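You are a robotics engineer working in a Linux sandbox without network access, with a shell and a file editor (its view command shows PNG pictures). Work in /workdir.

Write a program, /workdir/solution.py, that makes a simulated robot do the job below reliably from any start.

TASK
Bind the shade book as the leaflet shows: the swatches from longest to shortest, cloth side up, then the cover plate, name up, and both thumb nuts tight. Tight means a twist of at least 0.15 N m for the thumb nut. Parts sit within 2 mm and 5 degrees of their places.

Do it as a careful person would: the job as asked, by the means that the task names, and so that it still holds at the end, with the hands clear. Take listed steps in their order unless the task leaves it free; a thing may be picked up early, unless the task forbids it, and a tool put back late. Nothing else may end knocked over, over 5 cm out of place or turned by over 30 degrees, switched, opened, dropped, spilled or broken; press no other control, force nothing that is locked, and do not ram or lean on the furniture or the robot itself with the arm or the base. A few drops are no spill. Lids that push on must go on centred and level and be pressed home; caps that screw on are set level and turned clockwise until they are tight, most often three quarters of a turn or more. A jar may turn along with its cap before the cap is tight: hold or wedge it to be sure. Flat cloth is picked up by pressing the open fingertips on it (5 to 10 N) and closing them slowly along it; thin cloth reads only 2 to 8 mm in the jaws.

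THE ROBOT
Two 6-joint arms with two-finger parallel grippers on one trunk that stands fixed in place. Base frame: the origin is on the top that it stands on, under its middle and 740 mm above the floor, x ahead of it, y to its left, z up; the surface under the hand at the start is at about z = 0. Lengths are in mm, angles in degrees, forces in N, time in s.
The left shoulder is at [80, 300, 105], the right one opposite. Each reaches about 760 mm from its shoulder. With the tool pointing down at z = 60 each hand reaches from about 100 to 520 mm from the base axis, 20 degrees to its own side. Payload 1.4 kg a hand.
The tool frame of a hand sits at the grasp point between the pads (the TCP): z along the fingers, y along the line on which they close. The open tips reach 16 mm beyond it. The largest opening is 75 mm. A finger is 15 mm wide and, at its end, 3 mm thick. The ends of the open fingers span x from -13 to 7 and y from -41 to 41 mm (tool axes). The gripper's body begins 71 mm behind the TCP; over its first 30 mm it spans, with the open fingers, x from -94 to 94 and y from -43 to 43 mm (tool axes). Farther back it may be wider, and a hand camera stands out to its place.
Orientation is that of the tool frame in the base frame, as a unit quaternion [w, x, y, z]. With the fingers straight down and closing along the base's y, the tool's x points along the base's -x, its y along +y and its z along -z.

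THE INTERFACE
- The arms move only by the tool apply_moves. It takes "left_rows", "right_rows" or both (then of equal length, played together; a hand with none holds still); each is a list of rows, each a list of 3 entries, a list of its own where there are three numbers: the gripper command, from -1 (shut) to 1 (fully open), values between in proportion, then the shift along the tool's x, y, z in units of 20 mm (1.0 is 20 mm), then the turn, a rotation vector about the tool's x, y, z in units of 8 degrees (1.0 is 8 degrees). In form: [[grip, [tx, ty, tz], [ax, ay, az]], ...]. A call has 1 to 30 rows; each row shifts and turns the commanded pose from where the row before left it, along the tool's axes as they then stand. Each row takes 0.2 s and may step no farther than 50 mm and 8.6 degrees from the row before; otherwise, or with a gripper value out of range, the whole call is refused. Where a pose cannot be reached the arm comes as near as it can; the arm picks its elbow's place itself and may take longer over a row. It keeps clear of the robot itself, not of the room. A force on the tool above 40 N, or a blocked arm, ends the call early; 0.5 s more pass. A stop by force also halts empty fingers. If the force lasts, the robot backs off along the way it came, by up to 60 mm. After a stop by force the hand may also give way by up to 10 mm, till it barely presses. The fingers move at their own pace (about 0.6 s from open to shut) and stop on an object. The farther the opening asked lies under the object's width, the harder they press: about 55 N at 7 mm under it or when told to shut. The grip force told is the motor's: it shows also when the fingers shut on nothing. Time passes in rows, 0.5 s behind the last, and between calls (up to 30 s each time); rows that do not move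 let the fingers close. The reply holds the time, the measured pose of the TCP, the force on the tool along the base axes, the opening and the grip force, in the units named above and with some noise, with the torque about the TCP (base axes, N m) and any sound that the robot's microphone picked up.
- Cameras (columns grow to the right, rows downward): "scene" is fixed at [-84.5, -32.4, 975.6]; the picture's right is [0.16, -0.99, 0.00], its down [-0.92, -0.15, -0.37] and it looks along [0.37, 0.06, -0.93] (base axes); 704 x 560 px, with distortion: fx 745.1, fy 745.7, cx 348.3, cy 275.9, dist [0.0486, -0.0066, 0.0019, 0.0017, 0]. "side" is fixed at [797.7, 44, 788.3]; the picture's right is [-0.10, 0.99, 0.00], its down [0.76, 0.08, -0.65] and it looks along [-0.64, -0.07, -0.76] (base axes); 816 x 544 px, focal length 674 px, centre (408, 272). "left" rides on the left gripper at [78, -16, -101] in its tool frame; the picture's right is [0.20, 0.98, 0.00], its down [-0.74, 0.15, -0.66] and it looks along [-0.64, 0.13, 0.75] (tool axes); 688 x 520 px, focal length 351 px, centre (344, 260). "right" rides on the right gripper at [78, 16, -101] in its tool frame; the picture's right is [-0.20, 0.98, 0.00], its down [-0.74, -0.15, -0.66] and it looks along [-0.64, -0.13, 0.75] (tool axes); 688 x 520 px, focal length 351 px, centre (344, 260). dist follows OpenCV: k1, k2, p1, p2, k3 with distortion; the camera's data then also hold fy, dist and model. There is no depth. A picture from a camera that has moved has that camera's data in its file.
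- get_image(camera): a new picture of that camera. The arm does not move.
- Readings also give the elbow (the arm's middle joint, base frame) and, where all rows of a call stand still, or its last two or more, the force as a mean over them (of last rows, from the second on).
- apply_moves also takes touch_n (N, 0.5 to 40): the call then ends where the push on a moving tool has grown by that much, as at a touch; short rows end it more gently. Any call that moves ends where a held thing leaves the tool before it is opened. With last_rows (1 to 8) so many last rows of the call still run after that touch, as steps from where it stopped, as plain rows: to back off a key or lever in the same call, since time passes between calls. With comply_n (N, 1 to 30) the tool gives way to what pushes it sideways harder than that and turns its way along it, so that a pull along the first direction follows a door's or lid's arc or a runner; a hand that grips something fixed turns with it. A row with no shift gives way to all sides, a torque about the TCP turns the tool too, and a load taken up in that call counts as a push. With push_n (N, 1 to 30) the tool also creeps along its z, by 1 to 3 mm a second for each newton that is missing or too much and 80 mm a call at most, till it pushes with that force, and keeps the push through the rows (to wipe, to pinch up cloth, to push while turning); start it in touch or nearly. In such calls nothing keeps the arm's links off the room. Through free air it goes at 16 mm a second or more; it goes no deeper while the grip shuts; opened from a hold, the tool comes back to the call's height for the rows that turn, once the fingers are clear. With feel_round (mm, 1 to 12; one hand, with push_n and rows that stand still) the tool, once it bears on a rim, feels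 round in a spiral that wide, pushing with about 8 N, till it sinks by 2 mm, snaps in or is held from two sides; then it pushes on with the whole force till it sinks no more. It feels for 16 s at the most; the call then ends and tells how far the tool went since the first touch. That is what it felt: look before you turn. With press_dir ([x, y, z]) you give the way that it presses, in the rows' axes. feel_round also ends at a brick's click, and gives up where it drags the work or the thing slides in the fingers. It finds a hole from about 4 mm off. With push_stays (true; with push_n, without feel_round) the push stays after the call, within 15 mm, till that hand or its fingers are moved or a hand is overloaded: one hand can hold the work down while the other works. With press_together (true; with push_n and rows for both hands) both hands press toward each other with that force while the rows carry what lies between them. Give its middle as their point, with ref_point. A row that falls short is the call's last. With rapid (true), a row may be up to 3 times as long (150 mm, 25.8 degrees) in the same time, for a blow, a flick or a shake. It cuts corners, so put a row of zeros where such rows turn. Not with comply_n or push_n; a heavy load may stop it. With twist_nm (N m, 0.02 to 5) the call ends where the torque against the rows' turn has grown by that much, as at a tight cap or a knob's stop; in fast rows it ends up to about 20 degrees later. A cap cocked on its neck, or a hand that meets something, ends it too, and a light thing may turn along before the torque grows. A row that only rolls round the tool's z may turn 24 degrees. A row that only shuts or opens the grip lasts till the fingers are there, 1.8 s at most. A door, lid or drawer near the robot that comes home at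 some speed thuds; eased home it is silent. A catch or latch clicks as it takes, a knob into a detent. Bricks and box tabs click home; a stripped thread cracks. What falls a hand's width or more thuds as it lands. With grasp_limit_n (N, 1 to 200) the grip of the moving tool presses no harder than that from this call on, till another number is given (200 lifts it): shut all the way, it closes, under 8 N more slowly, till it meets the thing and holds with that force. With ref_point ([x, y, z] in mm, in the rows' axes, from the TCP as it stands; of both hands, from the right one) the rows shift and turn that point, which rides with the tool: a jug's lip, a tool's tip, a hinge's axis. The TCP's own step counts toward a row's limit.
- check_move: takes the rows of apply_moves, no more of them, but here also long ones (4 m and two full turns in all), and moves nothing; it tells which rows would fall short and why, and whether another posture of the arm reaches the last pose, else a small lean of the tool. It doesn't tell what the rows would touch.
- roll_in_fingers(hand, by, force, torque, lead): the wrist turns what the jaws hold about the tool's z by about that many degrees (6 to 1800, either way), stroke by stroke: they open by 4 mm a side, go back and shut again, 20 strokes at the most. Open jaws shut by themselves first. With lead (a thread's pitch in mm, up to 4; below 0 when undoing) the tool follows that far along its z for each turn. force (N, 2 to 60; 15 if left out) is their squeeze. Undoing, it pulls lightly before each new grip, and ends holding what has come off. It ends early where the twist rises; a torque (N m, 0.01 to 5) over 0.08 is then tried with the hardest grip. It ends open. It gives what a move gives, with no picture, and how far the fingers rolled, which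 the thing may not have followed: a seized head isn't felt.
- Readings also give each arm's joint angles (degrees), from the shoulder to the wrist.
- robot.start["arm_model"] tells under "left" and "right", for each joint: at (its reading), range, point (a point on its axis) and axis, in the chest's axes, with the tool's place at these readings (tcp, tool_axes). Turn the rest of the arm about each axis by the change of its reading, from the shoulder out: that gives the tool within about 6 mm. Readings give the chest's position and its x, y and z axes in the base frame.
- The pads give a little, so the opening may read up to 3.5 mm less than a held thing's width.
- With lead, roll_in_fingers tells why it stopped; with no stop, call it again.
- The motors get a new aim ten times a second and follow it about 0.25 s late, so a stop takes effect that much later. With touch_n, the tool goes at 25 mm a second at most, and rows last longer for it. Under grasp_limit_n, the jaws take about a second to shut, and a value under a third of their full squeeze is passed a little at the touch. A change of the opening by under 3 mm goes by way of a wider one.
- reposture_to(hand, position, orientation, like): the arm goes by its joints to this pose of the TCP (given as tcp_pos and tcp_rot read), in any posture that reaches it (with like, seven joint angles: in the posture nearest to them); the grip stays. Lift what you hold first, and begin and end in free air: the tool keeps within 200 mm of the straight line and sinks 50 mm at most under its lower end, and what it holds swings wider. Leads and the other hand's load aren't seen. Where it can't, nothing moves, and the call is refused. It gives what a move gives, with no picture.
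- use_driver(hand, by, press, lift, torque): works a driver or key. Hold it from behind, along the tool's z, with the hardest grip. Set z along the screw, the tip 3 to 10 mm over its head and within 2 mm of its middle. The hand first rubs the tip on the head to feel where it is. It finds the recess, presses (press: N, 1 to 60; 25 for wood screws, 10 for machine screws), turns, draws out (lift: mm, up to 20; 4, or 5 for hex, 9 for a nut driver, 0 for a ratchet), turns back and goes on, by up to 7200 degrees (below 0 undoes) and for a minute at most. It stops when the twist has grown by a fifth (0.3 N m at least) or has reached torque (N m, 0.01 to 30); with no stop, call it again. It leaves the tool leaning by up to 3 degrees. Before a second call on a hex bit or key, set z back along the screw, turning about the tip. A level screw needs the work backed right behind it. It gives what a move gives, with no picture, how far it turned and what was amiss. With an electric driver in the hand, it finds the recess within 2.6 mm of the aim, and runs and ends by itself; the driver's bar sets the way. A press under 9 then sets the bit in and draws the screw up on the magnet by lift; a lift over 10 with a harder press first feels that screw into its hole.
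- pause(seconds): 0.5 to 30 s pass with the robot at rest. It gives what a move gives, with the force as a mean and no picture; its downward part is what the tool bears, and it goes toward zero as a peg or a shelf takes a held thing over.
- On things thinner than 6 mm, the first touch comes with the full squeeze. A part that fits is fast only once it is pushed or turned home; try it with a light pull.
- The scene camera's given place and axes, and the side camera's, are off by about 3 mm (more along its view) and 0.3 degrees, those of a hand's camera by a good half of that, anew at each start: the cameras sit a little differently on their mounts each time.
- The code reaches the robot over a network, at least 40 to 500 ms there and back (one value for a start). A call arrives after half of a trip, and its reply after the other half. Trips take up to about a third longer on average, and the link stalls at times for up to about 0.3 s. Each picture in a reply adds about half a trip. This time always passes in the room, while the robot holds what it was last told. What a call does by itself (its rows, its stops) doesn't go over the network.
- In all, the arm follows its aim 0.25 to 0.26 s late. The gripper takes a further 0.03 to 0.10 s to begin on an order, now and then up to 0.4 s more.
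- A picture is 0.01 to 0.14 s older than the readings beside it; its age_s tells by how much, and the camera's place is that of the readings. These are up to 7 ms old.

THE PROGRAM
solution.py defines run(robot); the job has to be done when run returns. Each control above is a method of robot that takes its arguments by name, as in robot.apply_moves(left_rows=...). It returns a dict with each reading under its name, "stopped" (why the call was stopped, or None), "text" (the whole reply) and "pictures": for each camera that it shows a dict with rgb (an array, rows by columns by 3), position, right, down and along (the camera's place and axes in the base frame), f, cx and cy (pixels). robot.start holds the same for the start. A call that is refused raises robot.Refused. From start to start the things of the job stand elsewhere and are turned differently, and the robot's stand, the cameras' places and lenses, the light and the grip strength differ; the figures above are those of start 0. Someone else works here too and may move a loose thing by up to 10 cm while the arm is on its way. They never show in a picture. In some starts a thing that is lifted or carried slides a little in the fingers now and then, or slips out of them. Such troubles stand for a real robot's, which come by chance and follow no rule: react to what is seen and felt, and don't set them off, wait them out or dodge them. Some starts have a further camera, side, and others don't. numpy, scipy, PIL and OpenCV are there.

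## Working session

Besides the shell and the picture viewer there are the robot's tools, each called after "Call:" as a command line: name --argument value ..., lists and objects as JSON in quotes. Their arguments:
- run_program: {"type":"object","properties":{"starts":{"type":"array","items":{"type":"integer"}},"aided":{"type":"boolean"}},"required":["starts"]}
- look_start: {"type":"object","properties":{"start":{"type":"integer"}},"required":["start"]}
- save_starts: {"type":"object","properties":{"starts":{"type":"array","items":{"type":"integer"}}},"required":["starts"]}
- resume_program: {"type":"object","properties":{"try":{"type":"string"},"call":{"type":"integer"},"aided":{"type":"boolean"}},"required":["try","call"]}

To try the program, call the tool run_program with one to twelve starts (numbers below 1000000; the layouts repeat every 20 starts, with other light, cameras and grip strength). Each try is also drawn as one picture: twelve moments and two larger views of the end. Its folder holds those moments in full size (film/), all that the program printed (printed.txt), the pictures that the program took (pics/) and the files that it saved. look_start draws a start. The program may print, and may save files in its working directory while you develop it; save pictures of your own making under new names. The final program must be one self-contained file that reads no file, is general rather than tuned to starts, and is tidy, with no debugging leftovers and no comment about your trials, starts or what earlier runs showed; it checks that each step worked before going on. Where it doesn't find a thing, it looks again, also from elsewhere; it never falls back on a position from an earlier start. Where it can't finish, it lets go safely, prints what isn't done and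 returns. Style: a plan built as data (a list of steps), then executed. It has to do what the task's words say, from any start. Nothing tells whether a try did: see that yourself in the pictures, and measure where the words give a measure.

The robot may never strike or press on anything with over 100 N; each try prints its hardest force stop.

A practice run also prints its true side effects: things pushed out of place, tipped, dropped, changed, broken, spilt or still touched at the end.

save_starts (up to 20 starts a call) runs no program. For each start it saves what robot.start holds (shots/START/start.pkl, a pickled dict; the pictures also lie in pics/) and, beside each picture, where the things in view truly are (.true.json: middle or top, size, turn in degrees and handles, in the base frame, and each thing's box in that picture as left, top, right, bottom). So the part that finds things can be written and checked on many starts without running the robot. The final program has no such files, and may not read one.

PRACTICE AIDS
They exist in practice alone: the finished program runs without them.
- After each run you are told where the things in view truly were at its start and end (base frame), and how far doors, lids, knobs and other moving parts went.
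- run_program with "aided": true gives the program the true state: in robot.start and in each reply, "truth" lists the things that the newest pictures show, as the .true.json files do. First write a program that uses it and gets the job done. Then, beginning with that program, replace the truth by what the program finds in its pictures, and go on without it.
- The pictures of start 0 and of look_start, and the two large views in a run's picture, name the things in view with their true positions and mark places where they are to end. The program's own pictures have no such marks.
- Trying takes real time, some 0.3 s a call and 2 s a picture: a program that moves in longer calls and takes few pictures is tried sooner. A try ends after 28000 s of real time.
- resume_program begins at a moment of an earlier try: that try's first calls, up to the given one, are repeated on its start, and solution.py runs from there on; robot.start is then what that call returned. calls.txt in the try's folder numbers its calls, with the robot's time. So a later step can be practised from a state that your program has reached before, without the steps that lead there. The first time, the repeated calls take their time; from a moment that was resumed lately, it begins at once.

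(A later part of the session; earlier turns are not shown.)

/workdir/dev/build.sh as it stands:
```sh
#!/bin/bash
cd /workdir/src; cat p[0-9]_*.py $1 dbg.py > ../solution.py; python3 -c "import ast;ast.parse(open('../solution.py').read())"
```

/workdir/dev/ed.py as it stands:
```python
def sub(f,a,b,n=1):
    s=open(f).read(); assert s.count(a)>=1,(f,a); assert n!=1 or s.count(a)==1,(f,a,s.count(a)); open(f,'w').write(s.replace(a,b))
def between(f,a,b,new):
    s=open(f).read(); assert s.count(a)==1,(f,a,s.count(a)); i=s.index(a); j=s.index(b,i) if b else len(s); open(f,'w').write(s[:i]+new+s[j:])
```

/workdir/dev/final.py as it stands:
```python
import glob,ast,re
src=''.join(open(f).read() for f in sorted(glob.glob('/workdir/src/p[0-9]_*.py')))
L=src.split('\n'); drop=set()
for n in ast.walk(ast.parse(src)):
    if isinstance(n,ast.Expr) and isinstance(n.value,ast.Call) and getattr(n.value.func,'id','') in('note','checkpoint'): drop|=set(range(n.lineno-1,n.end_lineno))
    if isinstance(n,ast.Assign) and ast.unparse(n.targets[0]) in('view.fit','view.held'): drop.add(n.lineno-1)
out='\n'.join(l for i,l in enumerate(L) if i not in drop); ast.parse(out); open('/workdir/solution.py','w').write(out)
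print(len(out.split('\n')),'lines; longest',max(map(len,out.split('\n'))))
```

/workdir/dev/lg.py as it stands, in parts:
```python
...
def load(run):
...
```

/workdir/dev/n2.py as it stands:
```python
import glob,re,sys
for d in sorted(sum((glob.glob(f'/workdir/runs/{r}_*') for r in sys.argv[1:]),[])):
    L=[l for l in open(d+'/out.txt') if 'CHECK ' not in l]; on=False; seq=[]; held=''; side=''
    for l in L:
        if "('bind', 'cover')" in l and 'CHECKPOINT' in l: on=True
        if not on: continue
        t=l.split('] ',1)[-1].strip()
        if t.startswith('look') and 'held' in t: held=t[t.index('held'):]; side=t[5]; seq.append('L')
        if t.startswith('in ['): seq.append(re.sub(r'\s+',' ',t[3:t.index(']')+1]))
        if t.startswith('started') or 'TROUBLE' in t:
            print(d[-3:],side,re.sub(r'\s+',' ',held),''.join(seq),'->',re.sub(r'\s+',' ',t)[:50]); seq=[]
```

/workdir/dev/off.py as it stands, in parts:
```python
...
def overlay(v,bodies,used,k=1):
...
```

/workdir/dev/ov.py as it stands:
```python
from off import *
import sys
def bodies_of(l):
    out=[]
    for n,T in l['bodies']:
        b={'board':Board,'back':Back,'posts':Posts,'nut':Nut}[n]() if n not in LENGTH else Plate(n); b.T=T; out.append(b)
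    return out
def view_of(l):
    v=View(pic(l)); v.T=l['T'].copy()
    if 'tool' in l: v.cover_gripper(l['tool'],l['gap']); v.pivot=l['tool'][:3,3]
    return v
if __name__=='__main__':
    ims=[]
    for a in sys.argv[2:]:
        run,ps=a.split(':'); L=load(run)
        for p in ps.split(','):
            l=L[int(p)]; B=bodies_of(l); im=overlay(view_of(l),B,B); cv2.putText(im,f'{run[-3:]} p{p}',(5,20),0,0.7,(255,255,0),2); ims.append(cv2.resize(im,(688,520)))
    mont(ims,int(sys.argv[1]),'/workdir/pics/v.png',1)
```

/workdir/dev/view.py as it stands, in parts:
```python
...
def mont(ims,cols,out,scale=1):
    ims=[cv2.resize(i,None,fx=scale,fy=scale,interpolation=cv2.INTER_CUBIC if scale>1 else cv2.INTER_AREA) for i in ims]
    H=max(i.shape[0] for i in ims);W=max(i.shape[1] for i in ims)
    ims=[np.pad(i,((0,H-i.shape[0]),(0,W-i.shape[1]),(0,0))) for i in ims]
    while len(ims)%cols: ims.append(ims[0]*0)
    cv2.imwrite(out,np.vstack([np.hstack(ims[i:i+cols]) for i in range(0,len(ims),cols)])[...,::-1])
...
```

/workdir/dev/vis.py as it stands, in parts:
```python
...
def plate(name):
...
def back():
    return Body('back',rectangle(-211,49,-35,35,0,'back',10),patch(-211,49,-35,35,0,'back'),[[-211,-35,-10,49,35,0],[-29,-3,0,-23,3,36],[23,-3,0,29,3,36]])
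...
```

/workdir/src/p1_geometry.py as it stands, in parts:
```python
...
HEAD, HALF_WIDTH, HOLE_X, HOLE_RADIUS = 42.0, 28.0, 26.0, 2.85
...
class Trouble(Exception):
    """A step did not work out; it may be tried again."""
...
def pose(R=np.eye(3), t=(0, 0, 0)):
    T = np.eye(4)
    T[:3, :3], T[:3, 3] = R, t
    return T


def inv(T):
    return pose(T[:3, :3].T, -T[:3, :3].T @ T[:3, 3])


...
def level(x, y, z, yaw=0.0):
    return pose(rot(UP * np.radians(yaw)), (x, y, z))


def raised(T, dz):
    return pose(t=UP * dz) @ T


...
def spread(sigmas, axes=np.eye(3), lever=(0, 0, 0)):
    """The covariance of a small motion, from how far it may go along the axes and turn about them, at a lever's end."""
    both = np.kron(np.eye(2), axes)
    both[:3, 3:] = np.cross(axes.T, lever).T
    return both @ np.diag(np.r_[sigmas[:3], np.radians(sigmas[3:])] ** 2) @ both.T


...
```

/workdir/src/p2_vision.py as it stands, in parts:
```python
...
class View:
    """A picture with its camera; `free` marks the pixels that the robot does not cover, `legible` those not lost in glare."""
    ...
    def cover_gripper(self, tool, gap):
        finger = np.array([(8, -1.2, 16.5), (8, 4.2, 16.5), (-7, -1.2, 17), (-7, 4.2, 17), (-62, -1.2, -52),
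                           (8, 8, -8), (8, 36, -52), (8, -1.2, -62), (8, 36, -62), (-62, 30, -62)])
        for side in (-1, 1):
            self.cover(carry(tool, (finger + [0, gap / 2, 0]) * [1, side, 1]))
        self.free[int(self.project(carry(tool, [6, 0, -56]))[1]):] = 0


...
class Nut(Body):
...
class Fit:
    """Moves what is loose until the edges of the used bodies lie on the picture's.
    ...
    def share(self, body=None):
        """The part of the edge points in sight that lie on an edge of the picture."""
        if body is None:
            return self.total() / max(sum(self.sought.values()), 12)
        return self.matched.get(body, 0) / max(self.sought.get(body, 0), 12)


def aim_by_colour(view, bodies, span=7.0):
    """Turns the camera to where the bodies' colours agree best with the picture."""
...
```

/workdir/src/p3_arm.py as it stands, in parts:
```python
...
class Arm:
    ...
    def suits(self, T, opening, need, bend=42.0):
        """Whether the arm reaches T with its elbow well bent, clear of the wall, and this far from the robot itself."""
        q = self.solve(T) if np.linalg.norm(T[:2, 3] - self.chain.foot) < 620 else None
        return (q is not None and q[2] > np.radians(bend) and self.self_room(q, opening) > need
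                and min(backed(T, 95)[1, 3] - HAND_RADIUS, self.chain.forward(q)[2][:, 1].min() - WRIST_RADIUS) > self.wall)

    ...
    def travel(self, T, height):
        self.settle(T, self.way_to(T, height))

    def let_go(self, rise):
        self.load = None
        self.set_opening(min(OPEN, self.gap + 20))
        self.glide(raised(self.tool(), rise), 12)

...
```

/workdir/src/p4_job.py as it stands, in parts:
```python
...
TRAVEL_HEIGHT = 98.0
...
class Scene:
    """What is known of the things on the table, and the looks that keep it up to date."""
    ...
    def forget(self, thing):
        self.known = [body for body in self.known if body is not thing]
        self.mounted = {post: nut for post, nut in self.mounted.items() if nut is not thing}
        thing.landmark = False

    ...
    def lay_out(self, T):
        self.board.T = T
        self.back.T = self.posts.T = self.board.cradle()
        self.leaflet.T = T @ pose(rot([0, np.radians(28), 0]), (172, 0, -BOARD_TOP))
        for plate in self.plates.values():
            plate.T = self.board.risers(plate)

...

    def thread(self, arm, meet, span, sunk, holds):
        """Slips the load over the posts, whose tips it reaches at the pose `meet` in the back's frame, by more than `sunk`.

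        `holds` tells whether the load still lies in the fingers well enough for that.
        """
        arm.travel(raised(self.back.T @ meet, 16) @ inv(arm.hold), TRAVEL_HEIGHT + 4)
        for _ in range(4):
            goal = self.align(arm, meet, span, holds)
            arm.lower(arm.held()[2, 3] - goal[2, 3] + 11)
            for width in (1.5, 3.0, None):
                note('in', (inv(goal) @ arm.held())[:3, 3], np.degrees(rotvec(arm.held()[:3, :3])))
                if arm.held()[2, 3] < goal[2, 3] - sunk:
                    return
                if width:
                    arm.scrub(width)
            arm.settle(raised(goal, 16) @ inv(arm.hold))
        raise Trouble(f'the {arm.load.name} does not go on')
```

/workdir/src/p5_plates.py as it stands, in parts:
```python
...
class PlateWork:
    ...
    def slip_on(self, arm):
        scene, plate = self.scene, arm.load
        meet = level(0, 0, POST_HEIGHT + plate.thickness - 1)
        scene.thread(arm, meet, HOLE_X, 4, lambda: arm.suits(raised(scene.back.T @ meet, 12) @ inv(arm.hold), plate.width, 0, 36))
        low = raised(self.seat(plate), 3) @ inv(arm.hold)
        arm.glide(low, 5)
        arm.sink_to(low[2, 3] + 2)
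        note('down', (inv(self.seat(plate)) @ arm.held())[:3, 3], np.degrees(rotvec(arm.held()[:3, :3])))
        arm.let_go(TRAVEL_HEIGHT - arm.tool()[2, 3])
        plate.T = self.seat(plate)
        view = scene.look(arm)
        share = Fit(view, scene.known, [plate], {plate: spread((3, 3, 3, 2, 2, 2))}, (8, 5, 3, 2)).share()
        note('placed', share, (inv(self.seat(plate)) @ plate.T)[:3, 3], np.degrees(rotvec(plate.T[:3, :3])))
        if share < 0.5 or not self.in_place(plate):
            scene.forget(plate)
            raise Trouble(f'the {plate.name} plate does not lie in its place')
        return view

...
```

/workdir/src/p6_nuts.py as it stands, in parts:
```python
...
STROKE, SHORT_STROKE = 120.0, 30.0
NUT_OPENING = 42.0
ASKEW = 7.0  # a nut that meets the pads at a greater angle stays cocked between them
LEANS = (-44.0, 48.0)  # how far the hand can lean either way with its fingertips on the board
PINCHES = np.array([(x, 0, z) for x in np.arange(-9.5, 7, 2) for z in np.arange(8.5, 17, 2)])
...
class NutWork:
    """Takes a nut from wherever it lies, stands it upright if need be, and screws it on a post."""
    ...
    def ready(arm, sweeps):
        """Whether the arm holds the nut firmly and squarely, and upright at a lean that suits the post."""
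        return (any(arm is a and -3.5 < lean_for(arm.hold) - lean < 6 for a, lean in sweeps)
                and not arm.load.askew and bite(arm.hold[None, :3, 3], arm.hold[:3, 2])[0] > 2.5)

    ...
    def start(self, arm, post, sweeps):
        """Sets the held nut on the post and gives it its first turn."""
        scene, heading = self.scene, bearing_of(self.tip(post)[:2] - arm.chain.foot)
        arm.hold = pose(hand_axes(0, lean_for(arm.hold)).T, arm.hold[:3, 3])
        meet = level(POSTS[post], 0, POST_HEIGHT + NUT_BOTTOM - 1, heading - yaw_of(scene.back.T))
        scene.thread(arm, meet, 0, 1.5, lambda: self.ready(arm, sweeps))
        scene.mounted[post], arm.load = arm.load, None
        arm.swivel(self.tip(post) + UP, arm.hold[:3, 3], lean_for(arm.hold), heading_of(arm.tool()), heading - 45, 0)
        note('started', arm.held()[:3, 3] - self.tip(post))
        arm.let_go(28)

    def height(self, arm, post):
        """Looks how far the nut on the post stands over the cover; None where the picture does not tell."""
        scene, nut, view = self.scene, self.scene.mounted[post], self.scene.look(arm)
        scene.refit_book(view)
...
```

```bash
cd /workdir; cat runs/0{21,26,28,29,31}_*/out.txt | grep "on post" | awk '{print $4}' | sort -n | awk '{a[NR]=$1} END{print NR; for(i=1;i<=14;i++) printf "%s ", a[i]; print "... median", a[int(NR/2)]}'; grep -H "on post 0\.[0-5]" runs/0{21,26,28,29,31}_*/out.txt | cut -c1-140; cd dev; python3 n2.py 021 026 | grep -E "^(100|105|120) " | cut -c1-520 | grep TROUBLE
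cat > n3.py <<'E'
import glob,re,sys,collections
C=collections.Counter()
for d in sorted(sum((glob.glob(f'/workdir/runs/{r}_*') for r in sys.argv[1:]),[])):
    seq=[]
    for l in open(d+'/out.txt'):
        if "('bind', 'cover')" in l and 'CHECKPOINT' in l: break
        t=l.split('] ',1)[-1].strip()
        if t.startswith('in ['): seq.append(re.sub(r'\s+',' ',t[3:t.index(']')+1]))
        if t.startswith('down') or 'TROUBLE' in t:
            C[len(seq)]+=1
            if len(seq)>2: print(d[-3:],''.join(seq),t[:40])
            seq=[]
print(C)
E
python3 n3.py 021 026 028 029 031
```

```text
291
0.59 0.63 0.65 0.65 0.65 0.66 0.67 0.68 0.7 0.7 0.71 0.72 0.72 0.72 ... median 0.88
runs/029_start147/out.txt:[510|p63|1052s] on post 0.59 [ 0.06  0.05 -0.03] 0.06
100 r held 0.87 [ 1.3 -0.2 14.7] 19.6 gap 23.9 LLLLL[-0.68 0.69 0.43][0.07 1.04 0.5 ][0.62 0.19 0.8 ][1.04 0.3 0.79]LLL[-0.83 -0.53 -0.54][-0.4 -0.53 -0.54][-0.19 -0.88 -0.44][ 0.05 -1.46 -0.66]LL[-0.5 0.26 -0.51][-0.12 -0. -0.63][-0.04 -0.26 -0.72][ 0.17 -0.19 -0.72] -> TROUBLE fasten ('far',) the nut does not go on
105 l held 0.97 [-3.1 0.3 8.9] 14.3 gap 23.1 LLLLL[-1.74 0.14 -0.84][-1.38 0.35 -0.94][-1.07 -0.18 -0.76][-0.88 0.27 -0.85]LLLLLL[-0.66 -0.23 -0.94][-0.34 -0.21 -0.88][-0.21 -0.24 -0.89][ 0.01 -0.03 -0.99]LLLL[-0.27 -0.44 -0.79][ 0.24 -0.99 -0.73][ 0.43 -1.11 -0.75][ 0.61 -0.44 -0.73] -> TROUBLE fasten ('far',) the nut does not go on
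120 r held 0.88 [ 1.6 -0.3 11.8] 13.0 gap 22.5 LLL[-0.09 0.01 -1.01][ 0.15 0.17 -1.03][ 0.41 -0.41 -0.94]LL[ 0.06 0.41 -0.69][ 0.21 0.63 -0.72][ 0.32 0.66 -0.94]LLLLL[-0.31 0.02 -1.05][-0.2 -0.11 -1.15][ 0.02 0.74 -1.27]LL[-0.34 0.05 -1.03][-0.18 0.16 -1.05][ 0.04 0.12 -0.96] -> TROUBLE fasten ('far',) the nut does not go on
100 [-0.85 -0.44 -3.12][-1.06 -0.11 -3.24][-0.76 -0.4 -3.24][-0.87 -0.28 -3.26][-0.7 -0.16 -3.46][-0.81 -0.04 -3.67][-0.62 -0.14 -3.69][-0.32 -0.42 -3.59][-0.7 -0.89 -3.34][-0.4 -1.1 -3.33][-0.79 -0.6 -3.46][-0.59 -0.7 -3.36] TROUBLE bind ('cover',) the cover does n
Counter({1: 390, 0: 13, 2: 10, 12: 1})
```

```bash
cd /workdir/src; PYTHONPATH=../dev python3 - <<'E'
from ed import *
sub('p4_job.py','''    def thread(self, arm, meet, span, sunk, holds):
        """Slips the load over the posts, whose tips it reaches at the pose `meet` in the back's frame, by more than `sunk`.

        `holds` tells whether the load still lies in the fingers well enough for that.
        """
        arm.travel(raised(self.back.T @ meet, 16) @ inv(arm.hold), TRAVEL_HEIGHT + 4)
        for _ in range(4):
''','''    def thread(self, arm, aims, span, sunk, holds):
        """Slips the load over the posts by more than `sunk`, trying one aim after another.

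        An aim is a pose in the back's frame at which the load meets the posts' tips.
        `holds` tells whether the load still lies in the fingers well enough to go on.
        """
        arm.travel(raised(self.back.T @ aims[0], 16) @ inv(arm.hold), TRAVEL_HEIGHT + 4)
        for meet in aims:
''')
sub('p5_plates.py','''        scene.thread(arm, meet, HOLE_X, 4, lambda: arm.suits(raised(scene.back.T @ meet, 12) @ inv(arm.hold), plate.width, 0, 36))
''','''        scene.thread(arm, [meet] * 4, HOLE_X, 4,
                     lambda: arm.suits(raised(scene.back.T @ meet, 12) @ inv(arm.hold), plate.width, 0, 36))
''')
sub('p6_nuts.py','''        scene.thread(arm, meet, 0, 1.5, lambda: self.ready(arm, sweeps))
''','''        scene.thread(arm, [meet @ pose(t=(ahead, 0, 0)) for ahead in NUT_AIMS], 0, 2.4, lambda: self.ready(arm, sweeps))
''')
sub('p6_nuts.py','''        arm.let_go(28)
''','''        arm.let_go(28)
        if self.height(arm, post) is None:
            scene.forget(scene.mounted[post])
            raise Trouble(f'the nut has not stayed on the {post} post')
''')
sub('p6_nuts.py','''NUT_OPENING = 42.0
''','''NUT_OPENING = 42.0
NUT_AIMS = (0.3, 1.6, 2.8, -1.2, 1.0)  # how far beyond the post a nut is aimed in turn: the camera tells distance least well
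''')
E
cat > ../dev/n4.py <<'E'
from ov import *
d='/workdir/runs/030_start164/pics/'
st=pickle.load(open('/workdir/shots/3/start.pkl','rb'))
class R: start=st; Refused=KeyError
ims=[]
for name in ('308_right','315_right','353_right','439_right'):
    sc=Scene(R); sc.lay_out(level(340,-20,11,0)); sc.back.T=sc.posts.T=sc.back.T@pose(t=(1,-0.7,0)); sc.known=[sc.board,sc.back,sc.posts,*sc.plates.values()]
    z=0
    for p in sc.plates.values(): z+=p.thickness; p.T=raised(sc.back.T,z); sc.stack.append(p)
    j=json.load(open(d+name+'.json')); j=j.get('camera',j) if not 'right' in j else j
    v=View(dict(j,rgb=cv2.imread(d+name+'.png')[...,::-1]))
    v.cover_gripper(v.T@inv(sc.arms[0].camera),42)
    aim_by_colour(v,sc.known)
    for r in ((12,8,5),(8,5,3),(4,3,2)): f=Fit(v,sc.known,sc.known,{v:spread((6,6,6,3,3,3))},r)
    nut=Nut(); sc.known.append(nut); sc.mounted['far']=nut; sc.look=lambda arm:v
    print(name,f.share(),NutWork(sc).height(None,'far')); ims.append(cv2.resize(overlay(v,sc.known,sc.known),(688,520)))
mont(ims,2,'/workdir/pics/v.png',1)
E
cd ../dev; python3 n4.py
```

```text
book [ 0.75 -0.57 -0.  ] -0.02
on post 0.24 [-0.07 -0.03  9.33] 0.01
308_right 0.7493255001459276 None
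book [ 0.47 -0.57 -0.  ] 0.08
on post 0.05 [-0.   -0.01  4.47] 0.0
315_right 0.7712310361804751 None
book [ 0.99 -0.86  0.  ] 0.08
on post 0.77 [-0.61 -0.13  5.33] 0.18
353_right 0.638533999832784 5.333307576984467
book [ 0.08 -0.74 -0.  ] 0.02
on post 0.8 [-0.09  0.23 -1.4 ] 0.22
439_right 0.6949554205724845 -1.4038870445261935
```

```bash
cd /workdir; dev/build.sh
```

```text
(no output)
```

Call:
run_program --starts '[166,167,168,169,170,171,172,173,174,175,176,177]'

```text
start 166: the program ran to its end; ended at 938 s after 467 calls; force stops 0; side effects: none; picture: runs/032_start166/film.png
truly, at the start (base frame, mm): blue swatch middle [337.0, -210.0, 22.0], turned -90.0 degrees; red swatch middle [348.0, 260.0, 22.0], turned -90.0 degrees; green swatch middle [359.0, 80.0, 22.0], turned -90.0 degrees; black swatch middle [405.0, 170.0, 22.0], turned -90.0 degrees; yellow swatch middle [416.0, -120.0, 22.0], turned -90.0 degrees; pink swatch middle [256.0, -120.0, 22.0], turned -90.0 degrees; teal swatch middle [247.0, 170.0, 22.0], turned -90.0 degrees; cover plate middle [424.0, -300.0, 22.0], turned -90.0 degrees; thumb nut middle [208.0, -395.0, 7.0], turned -106.0 degrees; thumb nut middle [154.0, -143.0, 7.0], turned 4.0 degrees; shade book back middle [335.0, -20.0, 34.0], turned -90.0 degrees; shade book board middle [340.0, -20.0, 10.0], turned -90.0 degrees; shade book leaflet middle [615.0, -20.0, 133.0], turned -90.0 degrees
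truly, at the end (base frame, mm): blue swatch middle [336.0, -21.0, 24.0], turned -90.0 degrees; red swatch middle [346.0, -20.0, 27.0], turned -90.0 degrees; green swatch middle [358.0, -21.0, 30.0], turned -90.0 degrees; black swatch middle [368.0, -21.0, 33.0], turned -91.0 degrees; yellow swatch middle [379.0, -21.0, 36.0], turned -91.0 degrees; pink swatch middle [390.0, -21.0, 39.0], turned -90.0 degrees; teal swatch middle [401.0, -21.0, 42.0], turned -90.0 degrees; cover plate middle [412.0, -21.0, 46.0], turned -90.0 degrees; thumb nut middle [439.0, -21.0, 55.0], turned -120.0 degrees; thumb nut middle [387.0, -21.0, 55.0], turned -72.0 degrees; shade book back middle [334.0, -20.0, 34.0], turned -91.0 degrees; shade book board middle [340.0, -20.0, 10.0], turned -90.0 degrees
The book is bound and both nuts are tight.

start 167: the program ran to its end; ended at 1199 s after 506 calls; force stops 0; side effects: none; picture: runs/032_start167/film.png
truly, at the start (base frame, mm): blue swatch middle [337.0, -160.0, 22.0], turned -90.0 degrees; red swatch middle [348.0, 310.0, 22.0], turned -90.0 degrees; green swatch middle [359.0, 130.0, 22.0], turned -90.0 degrees; black swatch middle [405.0, 220.0, 22.0], turned -90.0 degrees; yellow swatch middle [416.0, -70.0, 22.0], turned -90.0 degrees; pink swatch middle [256.0, -70.0, 22.0], turned -90.0 degrees; teal swatch middle [247.0, 220.0, 22.0], turned -90.0 degrees; cover plate middle [424.0, -250.0, 22.0], turned -90.0 degrees; thumb nut middle [164.0, -6.0, 12.0], turned 89.0 degrees; thumb nut middle [211.0, -223.0, 18.0], turned 87.0 degrees; shade book back middle [335.0, 30.0, 34.0], turned -90.0 degrees; shade book board middle [340.0, 30.0, 10.0], turned -90.0 degrees; shade book leaflet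 middle [616.0, 34.0, 133.0], turned -90.0 degrees
truly, at the end (base frame, mm): blue swatch middle [336.0, 30.0, 24.0], turned -90.0 degrees; red swatch middle [346.0, 30.0, 27.0], turned -91.0 degrees; green swatch middle [357.0, 30.0, 30.0], turned -91.0 degrees; black swatch middle [368.0, 30.0, 33.0], turned -91.0 degrees; yellow swatch middle [379.0, 30.0, 36.0], turned -91.0 degrees; pink swatch middle [390.0, 30.0, 39.0], turned -90.0 degrees; teal swatch middle [401.0, 30.0, 42.0], turned -91.0 degrees; cover plate middle [412.0, 29.0, 46.0], turned -90.0 degrees; thumb nut middle [386.0, 29.0, 55.0], turned -144.0 degrees; thumb nut middle [438.0, 29.0, 55.0], turned 64.0 degrees; shade book back middle [333.0, 30.0, 34.0], turned -91.0 degrees; shade book board middle [340.0, 30.0, 10.0], turned -90.0 degrees
The book is bound and both nuts are tight.

start 168: the program ran to its end; ended at 967 s after 482 calls; force stops 0; side effects: none; picture: runs/032_start168/film.png
truly, at the start (base frame, mm): blue swatch middle [337.0, -110.0, 22.0], turned -90.0 degrees; red swatch middle [348.0, 360.0, 22.0], turned -90.0 degrees; green swatch middle [359.0, 180.0, 22.0], turned -90.0 degrees; black swatch middle [405.0, 270.0, 22.0], turned -90.0 degrees; yellow swatch middle [416.0, -20.0, 22.0], turned -90.0 degrees; pink swatch middle [256.0, -20.0, 22.0], turned -90.0 degrees; teal swatch middle [247.0, 270.0, 22.0], turned -90.0 degrees; cover plate middle [424.0, -200.0, 22.0], turned -90.0 degrees; thumb nut middle [258.0, -219.0, 18.0], turned 36.0 degrees; thumb nut middle [317.0, -268.0, 7.0], turned 34.0 degrees; shade book back middle [335.0, 80.0, 34.0], turned -90.0 degrees; shade book board middle [340.0, 80.0, 10.0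], turned -90.0 degrees; shade book leaflet middle [615.0, 80.0, 133.0], turned -90.0 degrees
truly, at the end (base frame, mm): blue swatch middle [337.0, 80.0, 24.0], turned -90.0 degrees; red swatch middle [347.0, 81.0, 27.0], turned -91.0 degrees; green swatch middle [359.0, 80.0, 30.0], turned -91.0 degrees; black swatch middle [369.0, 80.0, 33.0], turned -91.0 degrees; yellow swatch middle [380.0, 80.0, 36.0], turned -90.0 degrees; pink swatch middle [391.0, 80.0, 39.0], turned -91.0 degrees; teal swatch middle [402.0, 80.0, 42.0], turned -90.0 degrees; cover plate middle [413.0, 79.0, 46.0], turned -90.0 degrees; thumb nut middle [439.0, 79.0, 55.0], turned -43.0 degrees; thumb nut middle [387.0, 79.0, 55.0], turned -109.0 degrees; shade book back middle [334.0, 80.0, 34.0], turned -90.0 degrees; shade book board middle [340.0, 80.0, 10.0], turned -90.0 degrees
The book is bound and both nuts are tight.

start 169: the program ran to its end; ended at 1136 s after 517 calls; force stops 0; side effects: none; picture: runs/032_start169/film.png
truly, at the start (base frame, mm): blue swatch middle [337.0, -210.0, 22.0], turned -90.0 degrees; red swatch middle [348.0, 260.0, 22.0], turned -90.0 degrees; green swatch middle [359.0, 80.0, 22.0], turned -90.0 degrees; black swatch middle [405.0, 170.0, 22.0], turned -90.0 degrees; yellow swatch middle [416.0, -120.0, 22.0], turned -90.0 degrees; pink swatch middle [256.0, -120.0, 22.0], turned -90.0 degrees; teal swatch middle [247.0, 170.0, 22.0], turned -90.0 degrees; cover plate middle [424.0, -300.0, 22.0], turned -90.0 degrees; thumb nut middle [165.0, -54.0, 7.0], turned 68.0 degrees; thumb nut middle [273.0, -385.0, 7.0], turned 94.0 degrees; shade book back middle [335.0, -20.0, 34.0], turned -90.0 degrees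; shade book board middle [340.0, -20.0, 10.0], turned -90.0 degrees; shade book leaflet middle [613.0, -18.0, 133.0], turned -90.0 degrees
truly, at the end (base frame, mm): blue swatch middle [336.0, -19.0, 24.0], turned -91.0 degrees; red swatch middle [346.0, -20.0, 27.0], turned -90.0 degrees; green swatch middle [357.0, -20.0, 30.0], turned -90.0 degrees; black swatch middle [369.0, -20.0, 33.0], turned -91.0 degrees; yellow swatch middle [380.0, -20.0, 36.0], turned -91.0 degrees; pink swatch middle [391.0, -20.0, 39.0], turned -91.0 degrees; teal swatch middle [402.0, -21.0, 42.0], turned -91.0 degrees; cover plate middle [412.0, -21.0, 46.0], turned -89.0 degrees; thumb nut middle [387.0, -21.0, 55.0], turned 112.0 degrees; thumb nut middle [439.0, -21.0, 55.0], turned 47.0 degrees; shade book back middle [334.0, -20.0, 34.0], turned -91.0 degrees; shade book board middle [340.0, -20.0, 10.0], turned -90.0 degrees
The book is bound and both nuts are tight.

start 170: the program ran to its end; ended at 1027 s after 478 calls; force stops 0; side effects: none; picture: runs/032_start170/film.png
truly, at the start (base frame, mm): blue swatch middle [337.0, -110.0, 22.0], turned -90.0 degrees; red swatch middle [348.0, 360.0, 22.0], turned -90.0 degrees; green swatch middle [359.0, 180.0, 22.0], turned -90.0 degrees; black swatch middle [405.0, 270.0, 22.0], turned -90.0 degrees; yellow swatch middle [416.0, -20.0, 22.0], turned -90.0 degrees; pink swatch middle [256.0, -20.0, 22.0], turned -90.0 degrees; teal swatch middle [247.0, 270.0, 22.0], turned -90.0 degrees; cover plate middle [424.0, -200.0, 22.0], turned -90.0 degrees; thumb nut middle [195.0, -226.0, 18.0], turned -51.0 degrees; thumb nut middle [143.0, -77.0, 7.0], turned 84.0 degrees; shade book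 back middle [335.0, 80.0, 34.0], turned -90.0 degrees; shade book board middle [340.0, 80.0, 10.0], turned -90.0 degrees; shade book leaflet middle [615.0, 80.0, 133.0], turned -90.0 degrees
truly, at the end (base frame, mm): blue swatch middle [337.0, 80.0, 24.0], turned -91.0 degrees; red swatch middle [348.0, 80.0, 27.0], turned -91.0 degrees; green swatch middle [359.0, 80.0, 30.0], turned -91.0 degrees; black swatch middle [370.0, 80.0, 33.0], turned -91.0 degrees; yellow swatch middle [381.0, 80.0, 36.0], turned -90.0 degrees; pink swatch middle [392.0, 80.0, 39.0], turned -91.0 degrees; teal swatch middle [403.0, 80.0, 42.0], turned -91.0 degrees; cover plate middle [414.0, 79.0, 46.0], turned -90.0 degrees; thumb nut middle [440.0, 79.0, 55.0], turned -110.0 degrees; thumb nut middle [388.0, 79.0, 55.0], turned 23.0 degrees; shade book back middle [335.0, 80.0, 34.0], turned -91.0 degrees; shade book board middle [340.0, 80.0, 10.0], turned -90.0 degrees
The book is bound and both nuts are tight.

start 171: the program ran to its end; ended at 1232 s after 616 calls; force stops 0; side effects: none; picture: runs/032_start171/film.png
truly, at the start (base frame, mm): blue swatch middle [337.0, -210.0, 22.0], turned -90.0 degrees; red swatch middle [348.0, 260.0, 22.0], turned -90.0 degrees; green swatch middle [359.0, 80.0, 22.0], turned -90.0 degrees; black swatch middle [405.0, 170.0, 22.0], turned -90.0 degrees; yellow swatch middle [416.0, -120.0, 22.0], turned -90.0 degrees; pink swatch middle [256.0, -120.0, 22.0], turned -90.0 degrees; teal swatch middle [247.0, 170.0, 22.0], turned -90.0 degrees; cover plate middle [424.0, -300.0, 22.0], turned -90.0 degrees; thumb nut middle [161.0, -107.0, 7.0], turned -83.0 degrees; thumb nut middle [323.0, -294.0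, 18.0], turned 108.0 degrees; shade book back middle [335.0, -20.0, 34.0], turned -90.0 degrees; shade book board middle [340.0, -20.0, 10.0], turned -90.0 degrees; shade book leaflet middle [615.0, -20.0, 133.0], turned -90.0 degrees
truly, at the end (base frame, mm): blue swatch middle [336.0, -21.0, 24.0], turned -90.0 degrees; red swatch middle [347.0, -20.0, 27.0], turned -91.0 degrees; green swatch middle [358.0, -20.0, 30.0], turned -90.0 degrees; black swatch middle [369.0, -20.0, 33.0], turned -91.0 degrees; yellow swatch middle [380.0, -20.0, 36.0], turned -90.0 degrees; pink swatch middle [391.0, -20.0, 39.0], turned -90.0 degrees; teal swatch middle [402.0, -20.0, 42.0], turned -91.0 degrees; cover plate middle [412.0, -21.0, 46.0], turned -90.0 degrees; thumb nut middle [439.0, -21.0, 55.0], turned -165.0 degrees; thumb nut middle [387.0, -21.0, 55.0], turned -48.0 degrees; shade book back middle [334.0, -20.0, 34.0], turned -91.0 degrees; shade book board middle [340.0, -20.0, 10.0], turned -90.0 degrees
fasten far - stopped in row 10 (right hand): the held thing left the tool; the commanded pose is now the measured one
fasten far - stopped in row 10 (right hand): the held thing left the tool; the commanded pose is now the measured one
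fasten near - stopped in row 8 (right hand): the held thing left the tool; the commanded pose is now the measured one
The book is bound and both nuts are tight.

start 172: the program ran to its end; ended at 1044 s after 483 calls; force stops 0; side effects: none; picture: runs/032_start172/film.png
truly, at the start (base frame, mm): blue swatch middle [337.0, -110.0, 22.0], turned -90.0 degrees; red swatch middle [348.0, 360.0, 22.0], turned -90.0 degrees; green swatch middle [359.0, 180.0, 22.0], turned -90.0 degrees; black swatch middle [405.0, 270.0, 22.0], turned -90.0 degrees; yellow swatch middle [416.0, -20.0, 22.0], turned -90.0 degrees; pink swatch middle [256.0, -20.0, 22.0], turned -90.0 degrees; teal swatch middle [247.0, 270.0, 22.0], turned -90.0 degrees; cover plate middle [424.0, -200.0, 22.0], turned -90.0 degrees; thumb nut middle [261.0, -269.0, 7.0], turned -127.0 degrees; thumb nut middle [150.0, -168.0, 7.0], turned 67.0 degrees; shade book back middle [335.0, 80.0, 34.0], turned -90.0 degrees; shade book board middle [340.0, 80.0, 10.0], turned -90.0 degrees; shade book leaflet middle [614.0, 77.0, 133.0], turned -90.0 degrees
truly, at the end (base frame, mm): blue swatch middle [336.0, 81.0, 24.0], turned -91.0 degrees; red swatch middle [346.0, 80.0, 27.0], turned -90.0 degrees; green swatch middle [357.0, 80.0, 30.0], turned -91.0 degrees; black swatch middle [368.0, 80.0, 33.0], turned -91.0 degrees; yellow swatch middle [379.0, 80.0, 36.0], turned -91.0 degrees; pink swatch middle [390.0, 80.0, 39.0], turned -90.0 degrees; teal swatch middle [401.0, 80.0, 42.0], turned -91.0 degrees; cover plate middle [412.0, 79.0, 46.0], turned -90.0 degrees; thumb nut middle [439.0, 79.0, 55.0], turned 130.0 degrees; thumb nut middle [387.0, 79.0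, 55.0], turned 24.0 degrees; shade book back middle [334.0, 80.0, 34.0], turned -91.0 degrees; shade book board middle [340.0, 80.0, 10.0], turned -90.0 degrees
The book is bound and both nuts are tight.

start 173: the program ran to its end; ended at 1143 s after 486 calls; force stops 0; side effects: none; picture: runs/032_start173/film.png
truly, at the start (base frame, mm): blue swatch middle [337.0, -210.0, 22.0], turned -90.0 degrees; red swatch middle [348.0, 260.0, 22.0], turned -90.0 degrees; green swatch middle [359.0, 80.0, 22.0], turned -90.0 degrees; black swatch middle [405.0, 170.0, 22.0], turned -90.0 degrees; yellow swatch middle [416.0, -120.0, 22.0], turned -90.0 degrees; pink swatch middle [256.0, -120.0, 22.0], turned -90.0 degrees; teal swatch middle [247.0, 170.0, 22.0], turned -90.0 degrees; cover plate middle [424.0, -300.0, 22.0], turned -90.0 degrees; thumb nut middle [148.0, -163.0, 7.0], turned 9.0 degrees; thumb nut middle [137.0, -314.0, 7.0], turned 147.0 degrees; shade book back middle [335.0, -20.0, 34.0], turned -90.0 degrees; shade book board middle [340.0, -20.0, 10.0], turned -90.0 degrees; shade book leaflet middle [615.0, -39.0, 133.0], turned -91.0 degrees
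truly, at the end (base frame, mm): blue swatch middle [336.0, -20.0, 24.0], turned -91.0 degrees; red swatch middle [347.0, -21.0, 27.0], turned -90.0 degrees; green swatch middle [358.0, -21.0, 30.0], turned -90.0 degrees; black swatch middle [369.0, -20.0, 33.0], turned -91.0 degrees; yellow swatch middle [380.0, -20.0, 36.0], turned -91.0 degrees; pink swatch middle [391.0, -20.0, 39.0], turned -91.0 degrees; teal swatch middle [402.0, -21.0, 42.0], turned -91.0 degrees; cover plate middle [413.0, -21.0, 46.0], turned -89.0 degrees; thumb nut middle [387.0, -21.0, 55.0], turned -62.0 degrees; thumb nut middle [439.0, -21.0, 55.0], turned 108.0 degrees; shade book back middle [334.0, -20.0, 34.0], turned -90.0 degrees; shade book board middle [340.0, -20.0, 10.0], turned -90.0 degrees
The book is bound and both nuts are tight.

start 174: the program ran to its end; ended at 1118 s after 492 calls; force stops 0; side effects: none; picture: runs/032_start174/film.png
truly, at the start (base frame, mm): blue swatch middle [337.0, -210.0, 22.0], turned -90.0 degrees; red swatch middle [348.0, 260.0, 22.0], turned -90.0 degrees; green swatch middle [359.0, 80.0, 22.0], turned -90.0 degrees; black swatch middle [405.0, 170.0, 22.0], turned -90.0 degrees; yellow swatch middle [416.0, -120.0, 22.0], turned -90.0 degrees; pink swatch middle [256.0, -120.0, 22.0], turned -90.0 degrees; teal swatch middle [247.0, 170.0, 22.0], turned -90.0 degrees; cover plate middle [424.0, -300.0, 22.0], turned -90.0 degrees; thumb nut middle [220.0, -396.0, 7.0], turned 100.0 degrees; thumb nut middle [151.0, -304.0, 7.0], turned 89.0 degrees; shade book back middle [335.0, -20.0, 34.0], turned -90.0 degrees; shade book board middle [340.0, -20.0, 10.0], turned -90.0 degrees; shade book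 leaflet middle [615.0, -20.0, 133.0], turned -90.0 degrees
truly, at the end (base frame, mm): blue swatch middle [337.0, -21.0, 24.0], turned -90.0 degrees; red swatch middle [348.0, -20.0, 27.0], turned -91.0 degrees; green swatch middle [359.0, -20.0, 30.0], turned -91.0 degrees; black swatch middle [370.0, -20.0, 33.0], turned -90.0 degrees; yellow swatch middle [381.0, -20.0, 36.0], turned -90.0 degrees; pink swatch middle [392.0, -20.0, 39.0], turned -91.0 degrees; teal swatch middle [403.0, -20.0, 42.0], turned -90.0 degrees; cover plate middle [415.0, -21.0, 46.0], turned -89.0 degrees; thumb nut middle [440.0, -21.0, 55.0], turned 93.0 degrees; thumb nut middle [388.0, -21.0, 55.0], turned 33.0 degrees; shade book back middle [335.0, -20.0, 34.0], turned -90.0 degrees
The book is bound and both nuts are tight.

start 175: the program ran to its end; ended at 1167 s after 520 calls; force stops 0; side effects: none; picture: runs/032_start175/film.png
truly, at the start (base frame, mm): blue swatch middle [337.0, -210.0, 22.0], turned -90.0 degrees; red swatch middle [348.0, 260.0, 22.0], turned -90.0 degrees; green swatch middle [359.0, 80.0, 22.0], turned -90.0 degrees; black swatch middle [405.0, 170.0, 22.0], turned -90.0 degrees; yellow swatch middle [416.0, -120.0, 22.0], turned -90.0 degrees; pink swatch middle [256.0, -120.0, 22.0], turned -90.0 degrees; teal swatch middle [247.0, 170.0, 22.0], turned -90.0 degrees; cover plate middle [424.0, -300.0, 22.0], turned -90.0 degrees; thumb nut middle [461.0, -384.0, 7.0], turned -70.0 degrees; thumb nut middle [146.0, -228.0, 7.0], turned -126.0 degrees; shade book back middle [335.0, -20.0, 34.0], turned -90.0 degrees; shade book board middle [340.0, -20.0, 10.0], turned -90.0 degrees; shade book leaflet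 middle [615.0, -20.0, 133.0], turned -90.0 degrees
truly, at the end (base frame, mm): blue swatch middle [338.0, -21.0, 24.0], turned -90.0 degrees; red swatch middle [349.0, -21.0, 27.0], turned -90.0 degrees; green swatch middle [360.0, -21.0, 30.0], turned -90.0 degrees; black swatch middle [371.0, -20.0, 33.0], turned -91.0 degrees; yellow swatch middle [382.0, -21.0, 36.0], turned -90.0 degrees; pink swatch middle [393.0, -21.0, 39.0], turned -90.0 degrees; teal swatch middle [404.0, -21.0, 42.0], turned -90.0 degrees; cover plate middle [414.0, -21.0, 46.0], turned -90.0 degrees; thumb nut middle [441.0, -21.0, 55.0], turned -125.0 degrees; thumb nut middle [389.0, -21.0, 55.0], turned 160.0 degrees; shade book back middle [336.0, -20.0, 34.0], turned -91.0 degrees; shade book board middle [340.0, -20.0, 10.0], turned -90.0 degrees
The book is bound and both nuts are tight.

start 176: the program ran to its end; ended at 1013 s after 491 calls; force stops 0; side effects: none; picture: runs/032_start176/film.png
truly, at the start (base frame, mm): blue swatch middle [337.0, -160.0, 22.0], turned -90.0 degrees; red swatch middle [348.0, 310.0, 22.0], turned -90.0 degrees; green swatch middle [359.0, 130.0, 22.0], turned -90.0 degrees; black swatch middle [405.0, 220.0, 22.0], turned -90.0 degrees; yellow swatch middle [416.0, -70.0, 22.0], turned -90.0 degrees; pink swatch middle [256.0, -70.0, 22.0], turned -90.0 degrees; teal swatch middle [247.0, 220.0, 22.0], turned -90.0 degrees; cover plate middle [424.0, -250.0, 22.0], turned -90.0 degrees; thumb nut middle [339.0, -244.0, 18.0], turned -115.0 degrees; thumb nut middle [249.0, -310.0, 9.0], turned -70.0 degrees; shade book back middle [335.0, 30.0, 34.0], turned -90.0 degrees; shade book board middle [340.0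, 30.0, 10.0], turned -90.0 degrees; shade book leaflet middle [616.0, 22.0, 133.0], turned -89.0 degrees
truly, at the end (base frame, mm): blue swatch middle [336.0, 30.0, 24.0], turned -90.0 degrees; red swatch middle [347.0, 30.0, 27.0], turned -90.0 degrees; green swatch middle [358.0, 30.0, 30.0], turned -91.0 degrees; black swatch middle [369.0, 30.0, 33.0], turned -91.0 degrees; yellow swatch middle [380.0, 30.0, 36.0], turned -90.0 degrees; pink swatch middle [391.0, 30.0, 39.0], turned -91.0 degrees; teal swatch middle [402.0, 30.0, 42.0], turned -90.0 degrees; cover plate middle [413.0, 29.0, 46.0], turned -90.0 degrees; thumb nut middle [439.0, 29.0, 55.0], turned 166.0 degrees; thumb nut middle [387.0, 29.0, 55.0], turned 174.0 degrees; shade book back middle [334.0, 30.0, 34.0], turned -90.0 degrees; shade book board middle [340.0, 30.0, 10.0], turned -90.0 degrees
The book is bound and both nuts are tight.

start 177: the program ran to its end; ended at 1160 s after 505 calls; force stops 0; side effects: none; picture: runs/032_start177/film.png
truly, at the start (base frame, mm): blue swatch middle [337.0, -210.0, 22.0], turned -90.0 degrees; red swatch middle [348.0, 260.0, 22.0], turned -90.0 degrees; green swatch middle [359.0, 80.0, 22.0], turned -90.0 degrees; black swatch middle [405.0, 170.0, 22.0], turned -90.0 degrees; yellow swatch middle [416.0, -120.0, 22.0], turned -90.0 degrees; pink swatch middle [256.0, -120.0, 22.0], turned -90.0 degrees; teal swatch middle [247.0, 170.0, 22.0], turned -90.0 degrees; cover plate middle [424.0, -300.0, 22.0], turned -90.0 degrees; thumb nut middle [227.0, -392.0, 7.0], turned -9.0 degrees; thumb nut middle [146.0, -322.0, 7.0], turned 32.0 degrees; shade book back middle [335.0, -20.0, 34.0], turned -90.0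 degrees; shade book board middle [340.0, -20.0, 10.0], turned -90.0 degrees; shade book leaflet middle [621.0, -24.0, 133.0], turned -90.0 degrees
truly, at the end (base frame, mm): blue swatch middle [337.0, -20.0, 24.0], turned -90.0 degrees; red swatch middle [348.0, -20.0, 27.0], turned -90.0 degrees; green swatch middle [359.0, -20.0, 30.0], turned -91.0 degrees; black swatch middle [370.0, -20.0, 33.0], turned -90.0 degrees; yellow swatch middle [381.0, -21.0, 36.0], turned -91.0 degrees; pink swatch middle [392.0, -21.0, 39.0], turned -90.0 degrees; teal swatch middle [403.0, -20.0, 42.0], turned -90.0 degrees; cover plate middle [414.0, -21.0, 46.0], turned -89.0 degrees; thumb nut middle [440.0, -21.0, 55.0], turned -38.0 degrees; thumb nut middle [388.0, -20.0, 55.0], turned 23.0 degrees; shade book back middle [335.0, -20.0, 34.0], turned -90.0 degrees
The book is bound and both nuts are tight.
```

```bash
cd /workdir; python3 dev/final.py; python3 dev/lint.py; wc solution.py; ls; ls runs 2>/dev/null | tail -5
```

```text
1953 lines; longest 130
undefined []
suspect []
long 0
 1952 12634 99118 solution.py
dev
pics
runs
shots
solution.py
src
start0
summ.py
032_start173
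032_start174
032_start175
032_start176
032_start177
```

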